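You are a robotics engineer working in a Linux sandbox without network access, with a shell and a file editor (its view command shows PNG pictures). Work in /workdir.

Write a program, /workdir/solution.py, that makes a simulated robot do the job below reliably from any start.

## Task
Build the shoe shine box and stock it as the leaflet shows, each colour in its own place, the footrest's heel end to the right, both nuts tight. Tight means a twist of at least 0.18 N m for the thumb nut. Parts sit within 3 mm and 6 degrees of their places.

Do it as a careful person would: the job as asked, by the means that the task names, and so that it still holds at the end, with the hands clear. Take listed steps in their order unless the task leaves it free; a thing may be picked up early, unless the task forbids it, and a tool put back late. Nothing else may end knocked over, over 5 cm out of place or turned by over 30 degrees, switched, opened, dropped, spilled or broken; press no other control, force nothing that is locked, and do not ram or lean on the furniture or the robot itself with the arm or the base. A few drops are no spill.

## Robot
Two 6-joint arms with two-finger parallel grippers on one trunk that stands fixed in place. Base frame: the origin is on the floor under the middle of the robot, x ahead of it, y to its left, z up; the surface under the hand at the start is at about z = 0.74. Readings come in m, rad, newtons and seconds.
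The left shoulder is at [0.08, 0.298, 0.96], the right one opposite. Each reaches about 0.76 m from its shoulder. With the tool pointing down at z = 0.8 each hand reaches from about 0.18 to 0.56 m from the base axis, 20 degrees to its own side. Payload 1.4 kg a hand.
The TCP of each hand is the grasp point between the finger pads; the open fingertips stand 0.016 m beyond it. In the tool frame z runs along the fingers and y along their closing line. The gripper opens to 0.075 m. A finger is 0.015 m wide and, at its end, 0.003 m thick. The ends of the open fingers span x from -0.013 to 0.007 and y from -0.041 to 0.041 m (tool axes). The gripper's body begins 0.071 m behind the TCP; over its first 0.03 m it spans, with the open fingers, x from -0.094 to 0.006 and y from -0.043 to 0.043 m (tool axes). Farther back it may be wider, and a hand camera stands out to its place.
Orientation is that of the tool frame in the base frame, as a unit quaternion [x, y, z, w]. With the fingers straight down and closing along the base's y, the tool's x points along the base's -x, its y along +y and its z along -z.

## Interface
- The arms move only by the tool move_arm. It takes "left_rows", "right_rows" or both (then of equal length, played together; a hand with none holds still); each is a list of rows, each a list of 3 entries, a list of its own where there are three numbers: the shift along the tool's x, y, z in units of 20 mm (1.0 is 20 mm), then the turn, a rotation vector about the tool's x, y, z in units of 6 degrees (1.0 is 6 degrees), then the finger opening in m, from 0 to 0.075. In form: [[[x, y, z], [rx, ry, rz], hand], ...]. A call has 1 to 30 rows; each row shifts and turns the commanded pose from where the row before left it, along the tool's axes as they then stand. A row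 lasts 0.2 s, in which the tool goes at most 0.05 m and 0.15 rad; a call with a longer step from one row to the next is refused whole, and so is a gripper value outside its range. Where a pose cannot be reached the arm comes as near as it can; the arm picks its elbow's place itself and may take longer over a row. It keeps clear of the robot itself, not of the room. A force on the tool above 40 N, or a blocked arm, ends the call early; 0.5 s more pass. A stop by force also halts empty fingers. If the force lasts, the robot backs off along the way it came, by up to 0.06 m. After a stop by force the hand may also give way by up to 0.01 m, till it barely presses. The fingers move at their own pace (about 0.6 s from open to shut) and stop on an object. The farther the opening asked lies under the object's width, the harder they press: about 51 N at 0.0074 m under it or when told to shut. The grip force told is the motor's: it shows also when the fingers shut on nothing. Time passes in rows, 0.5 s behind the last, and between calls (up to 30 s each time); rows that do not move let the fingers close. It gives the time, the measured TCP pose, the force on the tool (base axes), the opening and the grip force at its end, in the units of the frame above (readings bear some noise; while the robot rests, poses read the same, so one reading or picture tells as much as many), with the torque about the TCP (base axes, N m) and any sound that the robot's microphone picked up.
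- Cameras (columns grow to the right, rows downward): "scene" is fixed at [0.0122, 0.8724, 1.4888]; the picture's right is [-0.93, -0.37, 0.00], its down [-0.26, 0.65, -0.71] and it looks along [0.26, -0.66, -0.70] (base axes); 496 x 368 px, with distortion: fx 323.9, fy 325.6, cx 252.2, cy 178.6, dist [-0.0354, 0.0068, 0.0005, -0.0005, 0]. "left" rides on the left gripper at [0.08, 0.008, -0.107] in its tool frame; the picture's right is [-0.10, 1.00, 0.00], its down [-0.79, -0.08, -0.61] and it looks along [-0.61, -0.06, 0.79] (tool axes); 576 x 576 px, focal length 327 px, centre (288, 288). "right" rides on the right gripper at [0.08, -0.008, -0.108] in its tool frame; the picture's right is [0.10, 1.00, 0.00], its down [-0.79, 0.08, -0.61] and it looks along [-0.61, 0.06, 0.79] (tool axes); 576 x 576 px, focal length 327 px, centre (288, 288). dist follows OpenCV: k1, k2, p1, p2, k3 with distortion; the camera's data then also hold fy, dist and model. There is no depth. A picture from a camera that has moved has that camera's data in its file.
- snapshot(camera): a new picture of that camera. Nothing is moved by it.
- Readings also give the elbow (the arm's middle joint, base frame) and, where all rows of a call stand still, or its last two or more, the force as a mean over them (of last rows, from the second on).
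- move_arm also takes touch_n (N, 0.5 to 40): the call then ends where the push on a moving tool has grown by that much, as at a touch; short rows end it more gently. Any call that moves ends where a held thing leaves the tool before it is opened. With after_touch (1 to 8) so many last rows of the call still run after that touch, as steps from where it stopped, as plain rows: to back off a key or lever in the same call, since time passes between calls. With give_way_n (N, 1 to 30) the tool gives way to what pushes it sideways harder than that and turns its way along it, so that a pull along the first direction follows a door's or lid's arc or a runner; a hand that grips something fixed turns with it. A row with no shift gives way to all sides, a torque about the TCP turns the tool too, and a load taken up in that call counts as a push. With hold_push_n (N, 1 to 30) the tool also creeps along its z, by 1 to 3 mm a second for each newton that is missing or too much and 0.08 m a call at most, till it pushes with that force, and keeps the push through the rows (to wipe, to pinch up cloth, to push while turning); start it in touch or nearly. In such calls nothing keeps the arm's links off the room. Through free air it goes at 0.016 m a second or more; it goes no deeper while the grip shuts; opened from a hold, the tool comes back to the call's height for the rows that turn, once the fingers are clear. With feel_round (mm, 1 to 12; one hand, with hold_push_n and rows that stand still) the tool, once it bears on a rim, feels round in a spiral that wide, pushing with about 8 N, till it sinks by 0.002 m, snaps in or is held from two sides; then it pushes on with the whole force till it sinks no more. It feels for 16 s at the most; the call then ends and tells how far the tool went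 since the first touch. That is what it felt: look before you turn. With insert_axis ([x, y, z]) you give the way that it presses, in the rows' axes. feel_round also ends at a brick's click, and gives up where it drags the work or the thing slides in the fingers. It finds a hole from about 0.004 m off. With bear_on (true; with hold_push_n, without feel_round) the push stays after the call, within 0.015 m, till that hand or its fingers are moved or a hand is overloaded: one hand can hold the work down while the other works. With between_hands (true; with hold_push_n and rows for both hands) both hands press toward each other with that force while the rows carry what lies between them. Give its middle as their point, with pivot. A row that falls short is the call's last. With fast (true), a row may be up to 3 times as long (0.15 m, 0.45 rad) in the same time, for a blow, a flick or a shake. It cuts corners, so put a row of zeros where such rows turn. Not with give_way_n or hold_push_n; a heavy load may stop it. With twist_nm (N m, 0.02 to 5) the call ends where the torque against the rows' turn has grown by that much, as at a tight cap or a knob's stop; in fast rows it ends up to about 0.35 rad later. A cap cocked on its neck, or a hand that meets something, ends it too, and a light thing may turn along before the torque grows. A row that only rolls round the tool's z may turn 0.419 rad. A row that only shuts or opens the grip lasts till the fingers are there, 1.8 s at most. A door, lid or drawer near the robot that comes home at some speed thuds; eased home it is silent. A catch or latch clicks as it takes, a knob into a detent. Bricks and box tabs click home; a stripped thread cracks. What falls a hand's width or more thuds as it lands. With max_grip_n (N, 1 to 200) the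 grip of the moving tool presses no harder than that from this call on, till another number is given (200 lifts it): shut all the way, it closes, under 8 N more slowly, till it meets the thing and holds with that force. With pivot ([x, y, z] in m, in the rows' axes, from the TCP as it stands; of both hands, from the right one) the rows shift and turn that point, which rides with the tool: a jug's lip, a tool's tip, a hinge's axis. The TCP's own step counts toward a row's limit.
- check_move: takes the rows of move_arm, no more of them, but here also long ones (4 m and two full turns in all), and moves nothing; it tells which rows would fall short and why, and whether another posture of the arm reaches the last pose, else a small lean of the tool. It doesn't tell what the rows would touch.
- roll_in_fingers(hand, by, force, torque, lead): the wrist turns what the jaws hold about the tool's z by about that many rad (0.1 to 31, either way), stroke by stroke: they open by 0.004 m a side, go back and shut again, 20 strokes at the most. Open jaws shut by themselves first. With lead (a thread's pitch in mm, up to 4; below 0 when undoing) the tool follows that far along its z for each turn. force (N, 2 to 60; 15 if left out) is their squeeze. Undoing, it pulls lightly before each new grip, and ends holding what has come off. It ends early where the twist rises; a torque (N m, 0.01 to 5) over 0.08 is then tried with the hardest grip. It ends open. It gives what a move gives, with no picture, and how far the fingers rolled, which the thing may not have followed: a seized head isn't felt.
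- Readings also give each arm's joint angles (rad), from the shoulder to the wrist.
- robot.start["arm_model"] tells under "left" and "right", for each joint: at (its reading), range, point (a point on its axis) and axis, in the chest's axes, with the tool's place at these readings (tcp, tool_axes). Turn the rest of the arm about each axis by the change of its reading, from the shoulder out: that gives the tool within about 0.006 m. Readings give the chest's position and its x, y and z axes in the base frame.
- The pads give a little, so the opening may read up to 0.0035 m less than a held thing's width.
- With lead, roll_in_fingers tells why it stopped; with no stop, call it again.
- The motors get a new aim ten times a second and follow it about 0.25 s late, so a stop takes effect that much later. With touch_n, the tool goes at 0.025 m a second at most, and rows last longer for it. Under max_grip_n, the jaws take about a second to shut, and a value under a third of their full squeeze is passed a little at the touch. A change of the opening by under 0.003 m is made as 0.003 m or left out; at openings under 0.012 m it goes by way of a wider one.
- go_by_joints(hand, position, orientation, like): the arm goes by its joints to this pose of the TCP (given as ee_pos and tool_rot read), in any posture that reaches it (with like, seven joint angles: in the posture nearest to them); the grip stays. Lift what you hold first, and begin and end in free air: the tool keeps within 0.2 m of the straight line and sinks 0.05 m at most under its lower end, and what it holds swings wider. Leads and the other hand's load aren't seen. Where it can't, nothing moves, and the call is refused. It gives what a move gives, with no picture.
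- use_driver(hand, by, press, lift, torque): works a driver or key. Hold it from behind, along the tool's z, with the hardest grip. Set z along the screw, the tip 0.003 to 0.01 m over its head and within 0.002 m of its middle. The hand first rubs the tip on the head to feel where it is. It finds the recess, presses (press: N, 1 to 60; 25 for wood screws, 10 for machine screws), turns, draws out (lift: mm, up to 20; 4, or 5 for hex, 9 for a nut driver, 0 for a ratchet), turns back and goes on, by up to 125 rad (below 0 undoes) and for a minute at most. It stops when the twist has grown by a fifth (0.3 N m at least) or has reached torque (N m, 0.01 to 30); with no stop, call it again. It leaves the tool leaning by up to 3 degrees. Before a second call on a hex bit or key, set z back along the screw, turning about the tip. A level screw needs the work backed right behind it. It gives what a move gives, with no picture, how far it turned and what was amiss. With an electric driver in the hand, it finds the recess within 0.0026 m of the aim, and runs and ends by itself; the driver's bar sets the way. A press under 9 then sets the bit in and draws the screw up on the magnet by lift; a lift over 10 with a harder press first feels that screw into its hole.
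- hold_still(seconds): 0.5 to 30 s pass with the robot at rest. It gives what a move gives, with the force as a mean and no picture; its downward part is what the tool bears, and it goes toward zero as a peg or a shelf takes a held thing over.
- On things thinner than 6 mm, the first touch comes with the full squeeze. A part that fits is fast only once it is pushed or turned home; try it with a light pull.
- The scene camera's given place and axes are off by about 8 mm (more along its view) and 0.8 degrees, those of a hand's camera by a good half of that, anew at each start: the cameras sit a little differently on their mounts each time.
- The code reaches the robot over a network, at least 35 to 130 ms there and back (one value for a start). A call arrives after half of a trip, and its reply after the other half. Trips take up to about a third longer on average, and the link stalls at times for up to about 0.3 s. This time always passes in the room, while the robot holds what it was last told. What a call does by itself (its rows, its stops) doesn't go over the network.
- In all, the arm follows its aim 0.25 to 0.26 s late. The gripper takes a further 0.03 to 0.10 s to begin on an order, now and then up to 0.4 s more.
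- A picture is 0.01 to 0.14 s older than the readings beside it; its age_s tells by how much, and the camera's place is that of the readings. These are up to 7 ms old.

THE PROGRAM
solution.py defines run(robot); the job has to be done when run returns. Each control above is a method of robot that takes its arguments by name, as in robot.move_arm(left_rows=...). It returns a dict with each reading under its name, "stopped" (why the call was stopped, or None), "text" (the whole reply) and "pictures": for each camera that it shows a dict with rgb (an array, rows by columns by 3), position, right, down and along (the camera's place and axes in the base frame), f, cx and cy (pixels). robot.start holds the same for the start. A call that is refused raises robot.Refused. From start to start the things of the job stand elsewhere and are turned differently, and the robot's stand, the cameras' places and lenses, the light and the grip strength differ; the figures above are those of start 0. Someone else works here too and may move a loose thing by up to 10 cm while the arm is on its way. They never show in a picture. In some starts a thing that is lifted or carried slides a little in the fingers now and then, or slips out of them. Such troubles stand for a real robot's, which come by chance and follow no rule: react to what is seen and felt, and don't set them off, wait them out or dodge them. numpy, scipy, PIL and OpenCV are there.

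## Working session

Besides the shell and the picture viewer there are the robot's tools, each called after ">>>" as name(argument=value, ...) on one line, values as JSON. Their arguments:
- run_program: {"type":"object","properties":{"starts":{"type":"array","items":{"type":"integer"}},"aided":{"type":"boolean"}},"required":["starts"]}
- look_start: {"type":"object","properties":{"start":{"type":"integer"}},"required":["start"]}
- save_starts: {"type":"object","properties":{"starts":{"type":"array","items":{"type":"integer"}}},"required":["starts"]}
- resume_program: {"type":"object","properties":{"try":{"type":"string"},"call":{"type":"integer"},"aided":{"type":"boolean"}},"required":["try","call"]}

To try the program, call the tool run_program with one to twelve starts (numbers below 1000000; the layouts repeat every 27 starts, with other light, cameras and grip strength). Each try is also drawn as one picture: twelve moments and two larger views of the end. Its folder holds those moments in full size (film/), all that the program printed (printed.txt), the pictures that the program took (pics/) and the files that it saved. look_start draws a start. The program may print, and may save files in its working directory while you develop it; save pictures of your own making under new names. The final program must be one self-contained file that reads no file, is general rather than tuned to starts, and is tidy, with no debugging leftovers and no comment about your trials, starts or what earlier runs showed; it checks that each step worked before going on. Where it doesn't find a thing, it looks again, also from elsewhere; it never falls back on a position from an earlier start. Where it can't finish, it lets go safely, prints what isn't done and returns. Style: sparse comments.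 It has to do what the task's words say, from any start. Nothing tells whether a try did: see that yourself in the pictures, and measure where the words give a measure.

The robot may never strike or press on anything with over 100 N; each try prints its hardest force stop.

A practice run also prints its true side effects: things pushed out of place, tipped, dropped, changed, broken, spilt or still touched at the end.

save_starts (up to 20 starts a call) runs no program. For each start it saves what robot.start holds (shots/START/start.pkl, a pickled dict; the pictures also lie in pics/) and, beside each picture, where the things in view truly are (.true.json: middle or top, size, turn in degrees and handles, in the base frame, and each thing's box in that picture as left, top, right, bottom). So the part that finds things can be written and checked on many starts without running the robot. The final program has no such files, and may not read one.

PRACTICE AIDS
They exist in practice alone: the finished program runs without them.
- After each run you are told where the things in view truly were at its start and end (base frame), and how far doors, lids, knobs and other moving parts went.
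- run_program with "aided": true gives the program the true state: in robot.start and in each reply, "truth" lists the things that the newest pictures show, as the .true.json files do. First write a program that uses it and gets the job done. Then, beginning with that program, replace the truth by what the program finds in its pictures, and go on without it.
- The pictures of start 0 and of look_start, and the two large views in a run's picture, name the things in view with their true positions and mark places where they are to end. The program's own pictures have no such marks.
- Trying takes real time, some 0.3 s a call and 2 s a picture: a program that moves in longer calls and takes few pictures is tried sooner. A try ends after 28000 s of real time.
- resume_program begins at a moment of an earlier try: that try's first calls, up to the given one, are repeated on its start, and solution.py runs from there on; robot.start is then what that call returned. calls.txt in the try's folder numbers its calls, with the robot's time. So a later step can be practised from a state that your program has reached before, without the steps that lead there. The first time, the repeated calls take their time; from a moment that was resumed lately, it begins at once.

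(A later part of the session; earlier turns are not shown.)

```bash
cd /workdir; cat src/h_job.py; cat src/e_motion.py
```

```text
# ---------------------------------------------------------------- handling

def patch(pose, x0, x1, y0, y1, step=0.05):
    return apply(pose, np.array([(x, y, 0.03) for x in np.arange(x0, x1 + 0.001, step) for y in np.arange(y0, y1 + 0.001, step)]))


class Handler(Planner):
    def go(self, arm, path, pace, **options):
        stopped = arm.glide(path, pace, **options)
        if stopped:
            raise Trouble(f'the {arm.name} arm was stopped: {stopped}')

    def travel(self, arm, angles, opening=None, wary=()):
        self.go(arm, self.route(arm, angles, max(arm.gap, opening or 0), wary), 0.034, opening=opening)

    def slide(self, arm, *poses, pace=0.02, **options):
        self.go(arm, arm.line(*poses), pace, **options)

    def rise(self, arm, height):
        self.slide(arm, arm.tool_at(self.lifted(arm, arm.angles, height)), pace=0.025)

    def park(self, arm):
        home = arm.solve(tool_down(0.25, 0.44 * arm.side, 1.02, 20 * arm.side, 8))[0]
        if np.abs(home - arm.angles).max() > 0.1:
            self.travel(arm, home)

    def overlook(self, arm, points, views, count, near=0.33):
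        self.park(self.other(arm))
        for _ in range(count):
            self.travel(arm, self.lookout(arm, points, views, near), None if arm.held else OPEN)
            views.append(self.picture(arm))
            for thing in [self.box] + self.trays if self.surveyed else ():
                self.track(views[-1], thing)

    def survey(self):
        views = []
        for arm in self.arms:
            arm.anchor()
            self.belief.reset(arm.hand.span, spread(0.2, 0.2, 0.05, 0.05))
        for _ in range(3):
            for arm in self.arms:
                own = [v for v in views if v.arm is arm]
                self.overlook(arm, patch(flat(0, 0.1 * arm.side, TABLE), 0.3, 0.65, -0.3, 0.3), own, 4, 0.5)
                arm.white = table_colour(own)
                views += own[-4:]
            if self.find_box(views) and self.find_fixtures(views):
                break
        else:
            raise Trouble('the box and the trays were not found')
        for arm, tray in zip(self.arms[::-1], self.trays[::-1]):
            self.overlook(arm, patch(tray.pose, -0.2, 0.3, -0.15, 0.15), views, 4)
        self.revisit(views, lambda v: [self.box] + self.trays)
        for _ in range(3):
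            self.find_parts(views)
            for arm in self.arms if any(p.local is None for p in self.parts) else ():
                self.overlook(arm, patch(self.aisle, -0.15, 0.35, *sorted((0, 0.6 * arm.side))), views, 3)
        self.surveyed = True
        return views

    def find_parts(self, views):
        missing = [p for p in self.parts if p.local is None]
        for part in missing * 2:
            if part.local is None:
                self.find(part, views, (self.aisle, -0.19, 0.42, -0.65, 0.65))
        for kind in {'brush', 'jar'} & {p.kind for p in missing}:
            self.tell_colours(kind, views)

    def lose(self, part):
        part.last, part.seat = apply(part.pose, part.shape.middle), None
        if part.holder:
            part.holder.held = None
        part.parent = part.local = None

    def seek(self, part):
        """Look for a part around where it last was, farther and farther out."""
        around, views = self.aisle[:3, 3] if part.last is None else part.last, []
        arms = sorted(self.arms, key=lambda arm: norm(around - arm.stand[:3, 3]))
        for reach, count in ((0.05, 1), (0.09, 2), (0.2, 2), (0.3, 2)):
            for arm in arms[:count]:
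                self.overlook(arm, patch(flat(*around[:2], TABLE), *(-1.6 * reach, 1.6 * reach) * 2, 0.4 * reach), views, 4 - count // 2, 0.24)
            found = self.find(part, views, (frame(around), *(-0.07 - 2 * reach, 0.07 + 2 * reach) * 2), around, reach)
            save(f'seek{CALLS[0]}', (self, views, part))
            if found:
                return
        raise Lost(f'the {part.name} was not found')

    def seek_box(self):
        views = []
        for arm in self.arms * 2:
            self.overlook(arm, patch(self.box.pose, -0.2, 0.2, -0.15, 0.15), views, 2, 0.4)
            if self.track(views[-1], self.box, 0.65, spread(4, 0, 0, 2)) or (self.find_box(views) and self.track(views[-1], self.box)):
                return
        raise Lost('the box was not found')

    def grasp(self, arm, part, grasp, width, skew=(0, 0)):
        """Look at the part from just above, go down around it and shut the fingers."""
        self.park(self.other(arm))
        tool, top = skewed(part.pose @ grasp, *skew), apply(part.pose, part.shape.skin)[:, 2].max()
        hover = max(0.04, top - tool[2, 3] + 0.035)
        opening = opening_for(width, PICK_GAP, skew)
        zone = make_zone(round(100 + part.shape.reach / MM), round((top - TABLE) / MM - 10)), flat(*part.pose[:2, 3], TABLE)
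        self.travel(arm, self.lifted(arm, arm.solve(tool)[0], hover), opening, [zone])
        view = self.picture(arm)
        for thing in self.trays + [self.box] * (part is not self.box):
            self.track(view, thing)
        if not self.track(view, part, 0.5, part.doubt(6, 1, 1 if part.upright else 4, 5)):
            self.seek_box() if part is self.box else self.lose(part)
            raise Trouble(f'the {part.name} is not where it was')
        tool = skewed(part.pose @ grasp, *skew)
        shallow = apply(tool, TIP * EZ)[2] - self.ground(tool[:2, 3]) < 0.002 and part.kind != 'nut'
        self.slide(arm, raised(tool, 0.6 * hover), raised(tool, -0.002 * shallow))
        miss = offset(arm.pose, tool)
        log('at grasp', part.name, miss * 1e3)
        if 0.003 < norm(miss[:3]) < 0.008 or (part.kind == 'nut' and norm(miss[:3]) > 0.002):
            self.slide(arm, raised(tool, 0.006), tool, pace=0.008)
            log('again', offset(arm.pose, tool) * 1e3)
        if norm(offset(arm.pose, tool)[:3]) < 0.008:
            arm.grip(0, max_grip_n=part.squeeze)
        log('gripped', arm.gap * 1e3, arm.squeeze, offset(arm.pose, tool) * 1e3)
        if arm.opening or not -min(0.005, width / 2) < arm.gap - width < 0.005:
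            arm.anchor()
            arm.grip(opening)
            self.rise(arm, hover)
            self.seek_box() if part is self.box else self.lose(part)
            raise Trouble(f'the {part.name} was missed')

    def move_box(self):
        """Slide the box to where both arms reach it."""
        goal, (grasps, widths, _) = self.box_berth(), self.box.usual
        d = offset(goal, self.box.pose)
        log('box off', d * 1e3)
        if norm(d[:3]) < 0.012 and abs(d[5]) < 4 * DEG:
            self.berth = self.box.pose
            return True
        path, free = self.box_path(goal, self.floor_plan(self.box, *self.cargo))
        arm, k, count = self.box_grip(path)
        log('path', len(path), free * 1e3, arm.name, k // 14, k % 14, count)
        self.grasp(arm, self.box, grasps[k], widths[k])
        if norm(offset(path[0], self.box.pose)[:3]) < 0.015:
            hold = inv(self.box.pose) @ arm.pose
            stopped = arm.glide(arm.solve(path[1:count] @ hold)[0], 0.016, learn=False)
            aim = end = path[count - 1] @ hold
            for _ in range(3):
                d = offset(end, arm.pose) * (1, 1, 0, 0, 0, 1)
                log('dragged', offset(end, arm.pose) * 1e3, arm.force)
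                if stopped or norm(d[:3]) > 0.04 or (norm(d[:3]) < 0.004 and abs(d[5]) < 1.5 * DEG):
                    break
                aim = nudged(aim, d)
                stopped = arm.glide(arm.line(aim), 0.016, learn=False)
            arm.anchor()
            pose = arm.pose @ inv(hold)
            self.put(self.box, flat(*pose[:2, 3], TABLE, yaw_of(pose)), spread(6, 0, 0, 3))
        arm.grip(widths[k] + PICK_GAP)
        self.rise(arm, 0.07)
        if not self.track(self.picture(arm), self.box, slack=spread(15, 0, 0, 8)):
            self.seek_box()

    def take_hold(self, arm, part, grasp, scale):
        slip = offset(inv(arm.pose) @ part.pose @ grasp, np.eye(4)) * (1, 0, 1, 0, 1, 0)
        self.put(part, arm.pose @ nudged(np.eye(4), slip) @ inv(grasp), np.zeros((6, 6)), arm)
        arm.held, part.seat = part, None
        self.loosen_in_hand(part, scale)

    def pick(self, part, leg):
        self.grasp(leg.arm, part, leg.grasp, leg.width, leg.skew)
        self.take_hold(leg.arm, part, leg.grasp, 2 if any(leg.skew) or not part.upright else 1)
        self.rise(leg.arm, 0.04)
        self.follow(self.picture(leg.arm), part)
        log('in hand', offset(part.local @ leg.grasp, np.eye(4)) * 1e3)

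    def loosen_in_hand(self, part, scale):
        M = moved_to(part.local[:3, 3], PAD * EZ)
        self.belief.widen(part.span, M @ np.diag([1.2 * MM, 0.3 * MM, 1.2 * MM, 0.4 * DEG, 1.5 * DEG, 0.5 * DEG]) ** 2 @ M.T * scale ** 2)

    def follow(self, view, part):
        """Fit a held part, which may have slid or swung in the fingers."""
        arm = part.holder
        if arm.gap < 0.002:
            raise Trouble(f'the {part.name} slipped out')
        pads, across = apply(arm.pose, PAD * EZ), arm.pose[:3, 1]
        down = across * across[2] - EZ
        starts = [frame(pads + down * sink, turn(across * swing * DEG)) @ frame(-pads) @ part.pose
                  for sink in (0, 0.009, 0.018, 0.027) for swing in (-24, -12, 0, 12, 24)]
        M = moved_to(part.pose[:3, 3], pads) @ np.kron(np.eye(2), arm.pose[:3, :3])
        self.refit(view, part, starts, M @ np.diag([3.5 * MM, 0.4 * MM, 3.5 * MM, 1 * DEG, 4 * DEG, 1 * DEG]) ** 2 @ M.T)
        if self.track(view, part, 0.4) is False and view.arm is arm:
            raise Trouble(f'the {part.name} has shifted in the fingers')

    def observe(self, arm, mates=(), strained=False):
        view = self.picture(arm, strained)
        seen = self.track(view, self.box, 0.45, spread(2, 0, 0, 1))
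        for thing in self.trays + list(mates):
            self.track(view, thing)
        self.follow(view, arm.held)
        return seen

    def side_view(self, arm, part, face):
        self.travel(arm, self.lookout(arm, apply(part.pose, part.shape.skin[:30]), [], 0.16, face), OPEN)
        return self.picture(arm)

    def look_across(self, part, mates):
        """Let the other hand's camera tell what the holder's hardly can: how far off the part is, and how it is tilted."""
        view = self.side_view(self.other(part.holder), part, part.holder.pose[:3, 1])
        if self.track(view, self.box, 0.45):
            for thing in mates:
                self.track(view, thing)
            self.follow(view, part)
        self.park(view.arm)

    def see_landed(self, view, part, landings):
        """See whether the part stayed where it was let go, or sank to one of the landings."""
        for thing in [self.box] + self.trays:
            self.track(view, thing)
        self.refit(view, part, landings, part.doubt(1, 1, 1, 1))
        if self.track(view, part, 0.5, part.doubt(3, 3, 2, 3)) is False:
            self.lose(part)

    def release(self, part, base, landings):
        arm, drop = part.holder, landings[0][2, 3] - part.pose[2, 3]
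        down = abs(drop) < 0.0045
        self.put(part, raised(part.pose, drop * down), part.doubt(1.5, 0.6 if down else 1.5, 1.5, 1.5), base)
        arm.held, bodies, width = None, self.obstacles(arm, part), arm.gap
        gaps = [g for g in (0.02, 0.014, 0.01) if self.clearance(arm, arm.angles[None], bodies, min(width + g, OPEN))[0] > 0.0012]
        arm.grip(width + (gaps + [FREE_GAP])[0])
        self.rise(arm, max(0.035, apply(part.pose, part.shape.skin)[:, 2].max() - arm.pose[2, 3] + 0.03))
        self.see_landed(self.picture(arm), part, landings)
        if part.kind in DIVIDERS and part.parent is self.box:
            self.loosen(part, spread(0.3, 1, 0.5, 0))
            self.see_landed(self.side_view(arm, part, part.pose[:3, 1]), part, landings)

    def put_down(self, part, spot):
        arm = part.holder
        self.travel(arm, self.lifted(arm, arm.solve(raised(spot, 0.005) @ inv(part.local))[0], 0.028))
        try:
            self.observe(arm)
        except Trouble:
            if arm.gap < 0.002:
                raise
        self.slide(arm, raised(spot, 0.008) @ inv(part.local), raised(spot, -0.003) @ inv(part.local), pace=0.008)
        arm.anchor()
        self.release(part, None, [spot])

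    def hand_over(self, part, leg):
        giver, (_, taker, grasp, width) = leg.arm, leg.taker[:4]
        self.travel(giver, giver.solve(leg.spot @ leg.grasp)[0])
        self.follow(self.picture(giver), part)
        self.travel(taker, taker.solve(part.pose @ grasp @ frame(-0.04 * EZ))[0], width + PICK_GAP)
        if self.track(self.picture(taker), part, 0.45, part.doubt(3, 3, 2, 2)) is False or giver.gap < 0.002:
            raise Trouble(f'the {part.name} is not where it should be held')
        self.slide(taker, part.pose @ grasp @ frame(-0.025 * EZ), part.pose @ grasp, pace=0.012)
        log('taking', offset(taker.pose, part.pose @ grasp) * 1e3)
        taker.grip(0, max_grip_n=part.squeeze)
        log('taken', taker.gap * 1e3, giver.gap * 1e3)
        if not -min(0.005, width / 2) < taker.gap - width < 0.005:
            taker.grip(width + PICK_GAP)
            self.slide(taker, taker.pose @ frame(-0.04 * EZ))
            raise Trouble(f'the {part.name} was missed')
        self.take_hold(taker, part, grasp, 2.5)
        giver.held = None
        giver.grip(giver.gap + 0.008)
        self.slide(giver, giver.pose @ frame(-0.04 * EZ), pace=0.012)
        self.park(giver)
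        self.follow(self.picture(taker), part)

    def regain(self):
        """After trouble: stop pushing, see what is still held and get clear."""
        for arm in self.arms:
            arm.anchor()
            if arm.held and arm.gap < 0.002:
                self.lose(arm.held)
            if not arm.held and not arm.opening:
                arm.grip(arm.gap + PICK_GAP)
            if self.clearance(arm, arm.angles[None], self.obstacles(arm))[0] < 0.012:
                arm.glide(arm.line(arm.tool_at(self.lifted(arm, arm.angles, 0.045))), 0.015)


# ---------------------------------------------------------------- moving an arm

OPEN = 0.075


def tool_down(x, y, z, yaw=0.0, pitch=0.0):
    return frame((x, y, z), turn(EZ * yaw * DEG) @ turn(-EY * pitch * DEG) @ DOWN)


def between(corners, step=0.03):
    """Joint angles along straight lines through the corners."""
    path = [corners[0][None]]
    for a, b in zip(corners[:-1], corners[1:]):
        n = int(np.abs(b - a).max() / step) + 1
        path.append(a + np.outer(np.arange(1, n + 1) / n, b - a))
    return np.vstack(path)


def paced(path, pace):
    """The path cut into rows that start and end gently."""
    T = chain(path)[0]
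    steps = np.maximum(np.linalg.norm(np.diff(T[:, :3, 3], axis=0), axis=1),
                       np.linalg.norm(np.diff(T[:, :3, :3], axis=0), axis=(1, 2)) / 4.5)
    way = np.r_[0, np.cumsum(steps + 1e-9)]
    for n in itertools.count(1):
        k = np.arange(n)
        speeds = np.minimum(1, np.minimum(0.4 * (k + 1), 0.3 * (n - k)))
        if speeds.sum() * pace >= way[-1]:
            at = np.r_[0, np.cumsum(speeds)] / speeds.sum() * way[-1]
            return np.column_stack([np.interp(at, way, joint) for joint in path.T])


class Arm(Linkage):
    """Follows paths of true joint angles, aiming ahead of each joint by what its friction takes."""

    def __init__(self, name, world):
        super().__init__(name, world.robot.start)
        self.world, self.aim, self.opening, self.white = world, self.q, OPEN, None
        self.drag, self.bias = MM * np.array([5.3, 13.5, 8, 6, 6.7, 6.6]), np.zeros(6)
        self.hand, self.held = Thing('hand', make_hand(75)), None
        self.hand.parent, self.hand.local = self, np.eye(4)

    def limits(self, margin=0.0):
        """The range of the true joint angles; the robot keeps to its limits by its readings."""
        error = self.errors[self.OFFSET]
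        return LIMIT + (np.maximum(error, -0.03) + margin, np.minimum(error, 0.03) - margin)

    def solve(self, T):
        return solve_chain(inv(self.stand) @ T, self.limits())

    def tool_at(self, angles):
        return self.stand @ chain(angles)[0]

    def bodies(self, angles=None):
        T, points, axes = chain(self.angles if angles is None else angles)
        T, points, across = self.stand @ T, apply(self.stand, points), self.stand[:3, :3] @ axes[1]
        found = [(make_hand(round(self.gap / MM)), T), (make_stalk(), T)]
        for a, b in zip(points[1:4], points[2:5]):
            z = unit(b - a)
            found.append((make_link(round(norm(b - a) / MM), 42), frame(a, np.c_[cross(across, z), across, z])))
        return found

    def anchor(self):
        """Make the commanded pose the one that is read, which also ends any push."""
        aim = np.clip(self.q, LIMIT[0] + 0.01, LIMIT[1] - 0.01)
        T = self.foot @ chain(aim)[0]
        with suppress(self.world.robot.Refused):
            self.world.call('go_by_joints', hand=self.name, position=T[:3, 3].tolist(),
                            orientation=Rotation.from_matrix(T[:3, :3]).as_quat().tolist())
            self.aim = aim

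    def send(self, aims, opening=None, **options):
        """Play one row for each aim, changing the opening on the way; tells why the arm was stopped, if it was."""
        aims = np.clip(aims, LIMIT[0] + 0.004, LIMIT[1] - 0.004)
        poses = chain(np.vstack([self.aim, aims]))[0]
        steps = [inv(a) @ b for a, b in zip(poses[:-1], poses[1:])]
        rows = []
        for D in steps:
            shift, w = D[:3, 3], turn_of(D[:3, :3])
            n = int(max(norm(shift) / 0.049, norm(w) / 0.148)) + 1
            rows += [[(turn(-w * k / n) @ shift / n / 0.02).tolist(), (w / n / (6 * DEG)).tolist(), self.opening] for k in range(n)]
        if opening is not None:
            self.opening = float(np.clip(opening, 0, OPEN))
            for row in rows[len(rows) // 3:]:
                row[2] = self.opening
        for i in range(0, len(rows), 30):
            reply = self.world.call('move_arm', **{self.name + '_rows': rows[i:i + 30]}, **options)
            astray = 'out of reach' in reply['text'] or (i + 30 >= len(rows) and np.abs(aims[-1] - self.q).max() > 0.3)
            if reply['stopped'] or astray:
                self.aim = self.q
                self.anchor()
                return reply['stopped'] or 'it fell short'
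        self.aim = aims[-1]

    def glide(self, path, pace=0.034, learn=True, **options):
        path = paced(between(np.vstack([self.angles, path])), pace)
        runs, run, last = [], np.zeros(6), path[0]
        for angles in path[1:]:
            step = (angles - last) * (np.abs(angles - last) > 0.4 * MM)
            run, last = step + run * (step * run >= 0), last + step
            runs.append(run)
        ways, far = np.sign(runs), np.abs(run) > 0.012
        reads = path[1:] - self.bent(path[1:], np.where(ways, ways, self.slack))
        aims = reads + ways * self.drag * np.interp(np.abs(runs), (0, 0.006, 0.06), (0.55, 0.95, 1.15))
        stopped = self.send(np.vstack([aims, aims[-1], aims[-1], reads[-1]]) + self.bias, **options)
        if not stopped:
            self.slack = np.where(far, ways[-1], self.slack)
            miss = learn * far * np.clip(reads[-1] - self.q, -0.008, 0.008)
            self.bias += 0.18 * miss
            self.drag += 0.06 * miss * ways[-1]
        return stopped

    def line(self, *poses):
        """Joint angles along straight lines of the tool from where it is through these poses."""
        way = [self.pose]
        for T in poses:
            start, d = way[-1], offset(T, way[-1])
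            n = int(max(norm(d[:3]) / 0.005, norm(d[3:]) / 0.03)) + 1
            way += [nudged(start, d * k / n) for k in range(1, n + 1)]
        return np.clip(self.solve(np.array(way[1:]))[0], *self.limits())

    def grip(self, opening, **options):
        self.send([self.aim], opening, **options)
```

```bash
cd /workdir; cat src/g_plan.py
```

```text
# ---------------------------------------------------------------- planning

PICK_GAP, FREE_GAP = 0.012, 0.006
Leg = namedtuple('Leg', 'merit arm grasp width skew twin spot taker', defaults=(None, None, (0, 0), np.eye(4), None, None))

# By how many degrees of lean and yaw the jaws may miss being square; shutting them squares the part.
SQUARE, SLIGHT, WIDE = ((0, 0),), ((0, 0), (-5, 0), (5, 0)), tuple(itertools.product((0, -12, 12), (0, -18, 18)))


class Trouble(Exception):
    """A step failed, and may be tried again."""


class Lost(Exception):
    """The job cannot go on."""


def least_gap(points, radii, bodies, cap=0.03):
    """For each row of balls, its distance from the table and the (shape, pose) bodies, up to the cap."""
    gaps = np.minimum(points[..., 2] - TABLE - radii, cap)
    radii = np.broadcast_to(radii, gaps.shape)
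    lo, hi = points.min((0, 1)) - cap - radii.max(), points.max((0, 1)) + cap + radii.max()
    for shape, pose in bodies:
        middle, half = apply(pose, shape.middle), (shape.hi - shape.lo) / 2
        if np.all(np.abs(middle - (lo + hi) / 2) < (hi - lo) / 2 + np.abs(pose[:3, :3]) @ half):
            local = (points - middle) @ pose[:3, :3]
            out = np.maximum(np.abs(local) - half, 0)
            outer = np.sqrt((out * out).sum(-1))
            near = outer - radii < gaps
            if near.any():
                d = shape.distance(local[near] + shape.middle)
                gaps[near] = np.minimum(gaps[near], np.where(d > 0, np.maximum(d, outer[near]), d) - radii[near])
    return gaps.min(1)


def skewed(tools, lean, yaw):
    if not lean and not yaw:
        return tools
    pads, tools = tools[..., :3, 3] + PAD * tools[..., :3, 2], np.array(tools)
    heading = about(2, np.arctan2(tools[..., 1, 1], tools[..., 0, 1]))
    tools[..., :3, :3] = about(2, yaw * DEG) @ heading @ about(1, lean * DEG) @ np.swapaxes(heading, -1, -2) @ tools[..., :3, :3]
    tools[..., :3, 3] = pads - PAD * tools[..., :3, 2]
    return tools


def opening_for(width, gap, skew):
    return min(width + gap + 0.0007 * math.hypot(*skew), OPEN)


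@cache
def lookout_grid():
    """Joint angles from which a hand's camera overlooks the table."""
    poses = np.array([frame(R=turn(EZ * swing * DEG)) @ tool_down(out, 0, z, yaw, pitch)
                      for swing in range(-65, 61, 12) for out in (0.17, 0.23, 0.29, 0.35, 0.41, 0.47) for z in (0.0, 0.07)
                      for yaw in range(-100, 101, 25) for pitch in (0, 12, 24, 36)])
    angles, room = solve_chain(poses)
    return angles[room > 0.1]


@cache
def make_zone(radius_mm, height_mm):
    s = Shape(None)
    s.rod(0, 0, 0, height_mm, radius_mm, ends=(0, 0), weight=0)
    return s.done()


@cache
def make_unseen():
    """Where things may stand before they have been found."""
    s = Shape(None)
    s.block(100, 1000, -900, 900, 740, 895, edges=False)
    s.block(640, 1000, -500, 500, 740, 1010, edges=False)
    return s.done()


class Planner(World):
    surveyed, daring, rng = False, False, np.random.default_rng(0)

    def obstacles(self, arm, *but):
        things = [(t.shape, t.pose) for t in self.known(arm.held, *but)]
        unseen = [] if self.surveyed else [(make_unseen(), np.eye(4))]
        return things + unseen + [(make_trunk(), np.eye(4))] + self.other(arm).bodies()

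    def clearance(self, arm, angles, bodies, gap=None):
        """How far the arm, with what it holds, keeps from the bodies at each row of joint angles."""
        T, joints, _ = chain(angles)
        balls = hand_balls(round((arm.gap if gap is None else gap) / MM))
        if arm.held:
            skin = apply(arm.held.local, arm.held.shape.skin[:160])
            balls = np.vstack([balls, np.c_[skin, np.full(len(skin), 2 * MM)]])
        links = [joints[:, 2] + k * (joints[:, 3] - joints[:, 2]) for k in np.linspace(0, 1, 6)]
        points = np.concatenate([carried(T, balls[:, :3]), np.stack(links, 1)], 1)
        return least_gap(apply(arm.stand, points), np.r_[balls[:, 3], [0.045] * len(links)], bodies)

    def lifted(self, arm, angles, height):
        """Joint angles that hold the hand higher, tipped outward where it must be."""
        T, axis = raised(arm.tool_at(angles), height), chain(angles)[2][1]
        options, room = arm.solve(np.array([nudged(T, np.r_[0, 0, 0, -axis * tip * DEG]) for tip in range(0, 50, 4)]))
        return np.clip(options[np.argmax(np.minimum(room, 0.04))], *arm.limits(0.02))

    def route(self, arm, goal, gap, wary=(), margin=0.022):
        """Corners of a free way to the goal's joint angles."""
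        start, bodies, rng = arm.angles, self.obstacles(arm) + list(wary), np.random.default_rng(0)
        ends = self.clearance(arm, np.array([start, goal]), bodies, gap)

        def shortfall(vias):
            path = between([start] + vias + [goal])
            way = np.r_[0, np.cumsum(np.linalg.norm(np.diff(chain(path)[0][:, :3, 3], axis=0), axis=1))]
            need = np.minimum(margin, np.minimum(ends[0] + 0.15 * way, ends[1] + 0.15 * (way[-1] - way)) - 0.002)
            return (need - self.clearance(arm, path, bodies, gap)).max()

        def candidates():
            yield []
            lifts = sorted(itertools.product((0, 0.025, 0.05, 0.09, 0.14), repeat=2), key=sum)[1:]
            for a, b in lifts:
                yield [self.lifted(arm, angles, h) for angles, h in ((start, a), (goal, b)) if h]
            for _ in range(120):
                a, b = (self.lifted(arm, angles, rng.uniform(0, 0.15)) for angles in (start, goal))
                middle = np.clip((a + b) / 2 + rng.normal(size=6) * (0.3, 0.25, 0.2, 0.15, 0.1, 0.4), *arm.limits(0.05))
                yield [a, self.lifted(arm, middle, rng.uniform(0, 0.08)), b]

        best = margin - 0.007, None
        for vias in candidates():
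            best = min(best, (shortfall(vias), vias), key=lambda b: b[0])
            if best[0] <= 0:
                break
        if best[1] is None and wary:
            return self.route(arm, goal, gap)
        if best[1] is None:
            raise Trouble(f'no free way for the {arm.name} arm')
        return np.array(best[1] + [goal])

    def lookout(self, arm, points, views, near, face=None):
        """Joint angles from which the points, or their face, are best seen in a way that the views do not yet show."""
        angles = lookout_grid()
        tools = arm.tool_at(angles)
        cameras = tools @ arm.lens
        rays = points - cameras[:, None, :3, 3]
        x, far = rays @ cameras[:, :3, :3], np.linalg.norm(rays, axis=2)
        u, v = (x[..., k] / np.maximum(x[..., 2], 0.01) for k in (0, 1))
        worth = ((np.abs(u) < 0.8) & (v > -0.8) & (v < np.where(np.abs(u) < 0.17 * (not arm.held), 0.25, -0.17))) / np.maximum(far, near) ** 1.5
        if face is not None:
            worth *= (rays @ face / far) ** 2
        for view in views:
            angle = np.arccos(np.clip((rays * unit(points - view.eye)).sum(2) / far, -1, 1))
            worth *= 1 - view.sees(points, view.robot(), 15) * np.clip(0.95 - angle, 0.3, 1)
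        merit = worth.mean(1) * (1 - 0.04 * np.abs(angles - arm.angles).sum(1))
        merit[(tools[:, 0, 3] > 0.5) | (tools[:, 1, 3] * arm.side < 0.0)] = 0
        order = np.argsort(-merit)[:240]
        free = np.minimum(self.clearance(arm, angles[order], self.obstacles(arm), OPEN), 0.025)
        order = order[free >= free.max()][:30]

        def unhidden(k):
            hidden = [shape.hides(apply(inv(T), cameras[k, :3, 3]), apply(inv(T), points), 0) for shape, T in self.other(arm).bodies()]
            return merit[k] * (1 - np.any(hidden, 0).mean())

        return angles[max(order, key=unhidden)]

    def hand_fit(self, arm, part, grips, pose, gap, skews=SQUARE, gone=()):
        """For each of the grips, how well it suits the part at this pose (below zero: not at all), and with which skew and twin."""
        square = pose @ part.twins[:, None] @ grips.grasps
        tools = np.array([skewed(square, *skew) for skew in skews])
        room = np.minimum(arm.solve(tools)[1], arm.solve(raised(tools, 0.03))[1] + 0.03)
        least_room, least_free = (0.02, -0.0015) if part.holder or self.daring else (0.05, 0.0009)
        merit = np.where((room > least_room) & (np.abs(square[..., 2, 1]) < 0.7), 0.3 + np.minimum(room, 0.3), -1.0)
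        bodies = [(t.shape, t.pose) for t in self.known(part, *gone)] + [(make_trunk(), np.eye(4))] + [(part.shape, pose)] * (len(grips.widths) > 1)
        for k, (lean, yaw) in enumerate(skews):
            for width in np.unique(grips.widths):
                balls = hand_balls(round(opening_for(width, gap, (lean, yaw)) / MM))
                for height, worth in ((0, 70), (0.01, 20), (0.035, 20)):
                    ok = (merit[k] > 0) & (grips.widths == width)
                    if ok.any():
                        free = least_gap(carried(raised(tools[k][ok], height), balls[:, :3]), balls[:, 3] * 1.06, bodies, 0.006)
                        merit[k][ok] = np.where(free > least_free, merit[k][ok] + free * worth, -1)
            merit[k] *= 1 - 0.015 * math.hypot(lean, yaw)
        merit = merit.reshape(-1, len(grips.widths))
        return (merit.max(0), *np.divmod(merit.argmax(0), part.folds))

    def free_spots(self, part):
        """Poses in which the part can stand clear of everything else."""
        gaps, skin = self.floor_plan(part), part.shape.skin
        yaws = np.arange(0, 2 * math.pi / part.folds - 0.01, math.pi / 6)
        poses = np.array([flat(x, y, 0, yaw) for x in np.arange(0.24, 0.64, 0.02) for y in np.arange(-0.5, 0.51, 0.02) for yaw in yaws])
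        poses = poses[gaps(carried(poses, skin[:60])).min(1) > 0.014]
        poses[:, 2, 3] = [self.ground(xy) for xy in poses[:, :2, 3]]
        return poses

    def choices(self, part):
        """The grips and skews with which the part may be taken as it lies."""
        if part.holder:
            return Grips(inv(part.local)[None], np.array([part.holder.gap]), np.zeros(1)), SQUARE
        skews = SQUARE if part.folds == ROUND and part.upright else WIDE if part.kind in LOOSE or self.daring else SLIGHT
        return part.usual if part.upright and not self.daring else part.spare, skews

    def blocker(self, part, end):
        """A part that has to be set aside before a hand can take this one, or put it at the end."""
        movable = [p for p in self.known(part) if p in self.parts and (p.seat is None or p.kind in STOCK)]
        for pose, gap, (grips, skews) in ((part.pose, PICK_GAP, self.choices(part)), (end, FREE_GAP, (part.usual, SQUARE))):
            middle = apply(pose, part.shape.middle)
            near = sorted(movable, key=lambda p: np.linalg.norm(apply(p.pose, p.shape.skin) - middle - 0.03 * EZ, axis=1).min())[:4]
            for gone in itertools.chain(*(itertools.combinations(near, n) for n in range(3))):
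                if any(self.hand_fit(arm, part, grips, pose, gap, skews, gone)[0].max() > 0 for arm in self.arms):
                    if gone:
                        return gone[0]
                    break

    def roomy_spots(self, part):
        spots = self.free_spots(part)
        out = np.min([np.linalg.norm(spots[:, :2, 3] - arm.stand[:2, 3], axis=1) for arm in self.arms], 0)
        cost = 0.5 * np.abs(out - 0.35) + 0.1 * np.linalg.norm(spots[:, :2, 3] - part.pose[:2, 3], axis=1) + self.rng.uniform(0, 0.02, len(spots))
        return spots[np.argsort(cost - np.minimum(self.floor_plan(part)(spots[:, :3, 3]), 0.11))[:20]]

    def lying_spots(self, part):
        """Roomy spots with the part on one of its sides."""
        rests = [frame(R=turn(axis * k * math.pi / 2)) @ frame(-part.shape.middle) for axis in (EX, EY) for k in (1, -1)]
        return [spot @ raised(rest, -apply(rest, part.shape.skin)[:, 2].min()) for spot in self.roomy_spots(part)[:10] for rest in rests]

    def plan(self, part, end, stops, direct=True):
        """The next leg of the part's way: to the end, to a spot where it is taken anew, or into the other hand."""
        holder, (grips, skews) = part.holder, self.choices(part)
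        if holder:
            picks = {arm: (np.array([1.0 if arm is holder else -1.0]), [0], [0]) for arm in self.arms}
        else:
            picks = {arm: self.hand_fit(arm, part, grips, part.pose, PICK_GAP, skews) for arm in self.arms}
        ends = {arm: self.hand_fit(arm, part, part.usual, end, FREE_GAP)[0] - part.usual.costs for arm in self.arms}
        able = [arm for arm in self.arms if picks[arm][0].max() > 0]

        def first_leg(pose, spot):
            legs = [Leg(-9, None)]
            for arm in able:
                (pick, skew, here), (place, _, there) = picks[arm], self.hand_fit(arm, part, grips, pose, FREE_GAP)
                merit = np.where(np.minimum(pick, place) > 0, pick + place - grips.costs, -9)
                k = merit.argmax()
                twin = part.twins[here[k]]
                legs.append(Leg(merit[k], arm, twin @ grips.grasps[k], grips.widths[k], skews[skew[k]], part.twins[there[k]] @ inv(twin), spot))
            return max(legs, key=lambda leg: leg.merit)

        def second_leg(spot):
            fits = [(self.hand_fit(arm, part, part.usual, spot, PICK_GAP)[0], ends[arm]) for arm in self.arms]
            return max(np.where((pick > 0) & (place + part.usual.costs > 0), pick + place, -9).max() for pick, place in fits)

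        def reached(arm, poses, grasps):
            return (arm.solve(poses[:, None, None] @ part.twins[::part.folds // 6 or 1, None] @ grasps)[1] > 0.1).any(1)

        leg = first_leg(end, None) if direct else Leg(-9, None)
        best = leg.merit + 0.5, leg
        if leg.merit > (0 if holder else 1.1):
            return leg
        spots = self.free_spots(part)
        first = second = np.full(len(spots), 9.0)
        for arm in able:
            ok = picks[arm][0] > 0
            first = np.minimum(first, np.where(reached(arm, spots, grips.grasps[ok]), grips.costs[ok], 9).min(1))
        for arm in self.arms:
            ok = ends[arm] + part.usual.costs > 0
            second = np.minimum(second, np.where(reached(arm, spots, part.usual.grasps[ok]), part.usual.costs[ok], 9).min(1, initial=9))
        crowd = np.maximum(0.06 - self.floor_plan(part)(spots[:, :3, 3]), 0)
        detour = sum(np.linalg.norm(spots[:, :2, 3] - T[:2, 3], axis=1) for T in (part.pose, end))
        order = np.argsort(0.5 * first + second + 6 * crowd + detour + self.rng.uniform(0, 0.25, len(spots)))
        lying = self.lying_spots(part) if holder and self.daring else []
        for k, spot in enumerate([*stops, *spots[order[:24]], *lying]):
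            leg = first_leg(spot, spot)
            if leg.merit > -9:
                merit = min(leg.merit + 1.5, second_leg(spot)) + 0.3 * (leg.merit - 1.5) + 0.6 * (k < len(stops))
                best = max(best, (max(merit, -8), leg), key=lambda option: option[0])
        if best[0] <= -8:
            legs = [self.handover(arm, part, grips, picks[arm], skews, ends[self.other(arm)]) for arm in able]
            best = max([best] + [(leg.merit, leg) for leg in legs], key=lambda option: option[0])
        return best[1]

    def handover(self, giver, part, grips, picks, skews, ends):
        """The best leg that holds the part out in the air for the other hand."""
        taker, (pick, skew, here), back = self.other(giver), picks, frame(-0.04 * EZ)
        angles = self.rng.uniform(*giver.limits(0.15), (150000, 6))
        tools = giver.tool_at(angles)
        ok = (np.abs(tools[:, :3, 3] - (0.38, 0, 0.97)) < (0.13, 0.16, 0.08)).all(1) & (tools[:, 2, 2] < 0.3)
        angles, tools, options = angles[ok][:1200], tools[ok][:1200], []
        gives, takes = (np.argsort(-merit - self.rng.uniform(0, 0.4, len(merit))) for merit in (pick - grips.costs, ends + 0.1 * -part.usual.costs))
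        for k in [k for k in gives if pick[k] > 0][:14]:
            grasp, hand = part.twins[here[k]] @ grips.grasps[k], make_hand(round(grips.widths[k] / MM) + 8)
            for j, twin in itertools.product(takes[:16], part.twins[::part.folds // 8 or 1]):
                D, balls = inv(grasp) @ twin @ part.usual.grasps[j], hand_balls(round((part.usual.widths[j] + PICK_GAP) / MM))
                points = carried(raised(np.array([D, D @ back, inv(back) @ D]), 2), balls[:, :3])
                free = least_gap(points, balls[:, 3], [(shape, flat(0, 0, 2)) for shape in (hand, make_stalk())], 0.015).min()
                if free > 0.003:
                    room = np.minimum(np.minimum(taker.solve(tools @ D)[1], taker.solve(tools @ D @ back)[1]), giver.solve(tools @ back)[1])
                    for i in np.argsort(-room)[:3]:
                        if room[i] > 0.1:
                            merit = pick[k] - grips.costs[k] + 0.5 * ends[j] + 60 * free + 2 * min(room[i], 0.3)
                            options.append((merit, k, grasp, i, D, part.usual.widths[j]))
        fixed = [(t.shape, t.pose) for t in self.known(part)] + [(make_trunk(), np.eye(4))]
        for merit, k, grasp, i, D, width in sorted(options, key=lambda option: -option[0])[:150]:
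            pose, theirs = tools[i] @ inv(grasp), taker.solve(np.array([tools[i] @ D, tools[i] @ D @ back]))[0]
            if min(self.clearance(giver, angles[i:i + 1], fixed)[0], self.clearance(taker, theirs, fixed).min(),
                   self.clearance(taker, theirs, giver.bodies(angles[i])[2:]).min(),
                   least_gap(apply(pose, part.shape.skin)[None], np.zeros(1), fixed)[0]) > 0.025:
                return Leg(merit, giver, grasp, grips.widths[k], skews[skew[k]], spot=pose, taker=Leg(merit, taker, grasp @ D, width))
        return Leg(-9, None)

    def box_berth(self):
        """The pose, facing the robot, in which both arms reach the box best."""
        gaps, rim = self.floor_plan(self.box, *self.parts), self.box.shape.skin
        poses = self.aisle @ np.array([flat(x, y, 0, yaw * DEG) for x in np.arange(-0.1, 0.1, 0.005)
                                       for y in np.arange(-0.04, 0.041, 0.01) for yaw in range(-114, -65, 4)])
        poses = np.concatenate([poses, [self.box.pose]])
        cost = 60 * np.maximum(0.016 - gaps(carried(poses, rim)).min(1), 0) + np.abs(wrap(
            np.arctan2(poses[:, 1, 0], poses[:, 0, 0]) + math.pi / 2)) ** 2
        for arm in self.arms:
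            own, far, front = np.moveaxis(carried(poses, np.array([(-0.153, 0, 0), (0.14, -0.03, 0), (0.12, -0.063, 0)]) * (arm.side, 1, 1)), 1, 0)
            own, far = (np.linalg.norm((p - arm.stand[:3, 3])[:, :2], axis=1) for p in (own, far))
            cost += 150 * np.maximum(own - 0.4, 0) ** 2 + 10 * np.maximum(far - 0.5, 0) ** 2 + 100 * np.maximum(0.32 - front[:, 0], 0) ** 2
        cost[-1] -= 0.2
        return poses[cost.argmin()]

    def box_path(self, goal, gaps):
        """Poses through which the box slides to the goal, and how far they keep from other things."""
        rng, rim = np.random.default_rng(0), self.box.shape.skin[:200]
        a = np.r_[self.box.pose[:2, 3], yaw_of(self.box.pose)]
        b = np.r_[goal[:2, 3], a[2] + wrap(yaw_of(goal) - a[2])]
        best = -np.inf, None, None
        for trial in range(400):
            spot = apply(self.aisle, rng.normal(size=3) * (0.03, 0.02, 0))[:2]
            vias = [np.r_[spot, a[2] + k * (b[2] - a[2])] for k in np.sort(rng.choice([0, 0.1, 0.25, 0.75, 0.9, 1], trial % 3, False))]
            way = between(np.array([a] + vias + [b]) * (1, 1, 0.16), 0.008)
            poses = np.tile(flat(0, 0, TABLE), (len(way), 1, 1))
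            poses[:, :2, 3], poses[:, :3, :3] = way[:, :2], about(2, way[:, 2] / 0.16)
            free = gaps(carried(poses, rim)).min(1)
            least = (free + np.maximum(0.015 - free[0] - 0.002 * np.arange(len(free)), 0)).min()
            merit = min(least, 0.016) + 0.1 * np.minimum(free, 0.03).mean() - 0.0001 * len(way)
            best = max(best, (merit, poses, least), key=lambda row: row[0])
        return best[1:]

    def box_grip(self, path):
        """The arm and grasp that take the box farthest along the path, and how far."""
        options, (grasps, widths, costs) = [], self.box.usual
        for arm in self.arms:
            fit = self.hand_fit(arm, self.box, self.box.usual, path[0], PICK_GAP)[0] - costs
            room = arm.solve(path[:, None] @ grasps)[1]
            lasts = np.cumprod(room > 0.08, axis=0).sum(0)
            options += [(lasts[k] / len(path) + 0.2 * fit[k], arm, k, lasts[k]) for k in np.flatnonzero((fit > 0) & (lasts > 1))]
        best = 0, None, None, 0
        for merit, arm, k, lasts in sorted(options, key=lambda o: -o[0])[:40]:
            if merit > best[0]:
                angles = arm.solve(path[:lasts] @ grasps[k])[0]
                bodies = [(t.shape, t.pose) for t in self.known(self.box, *self.cargo)] + [(make_trunk(), np.eye(4))]
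                free = np.cumprod(self.clearance(arm, angles, bodies, widths[k]) > 0.008).sum()
                best = max(best, (merit - (lasts - free) / len(path), arm, k, free), key=lambda o: o[0])
        if best[3] < 2:
            raise Trouble('the box cannot be reached')
        return best[1:]
```

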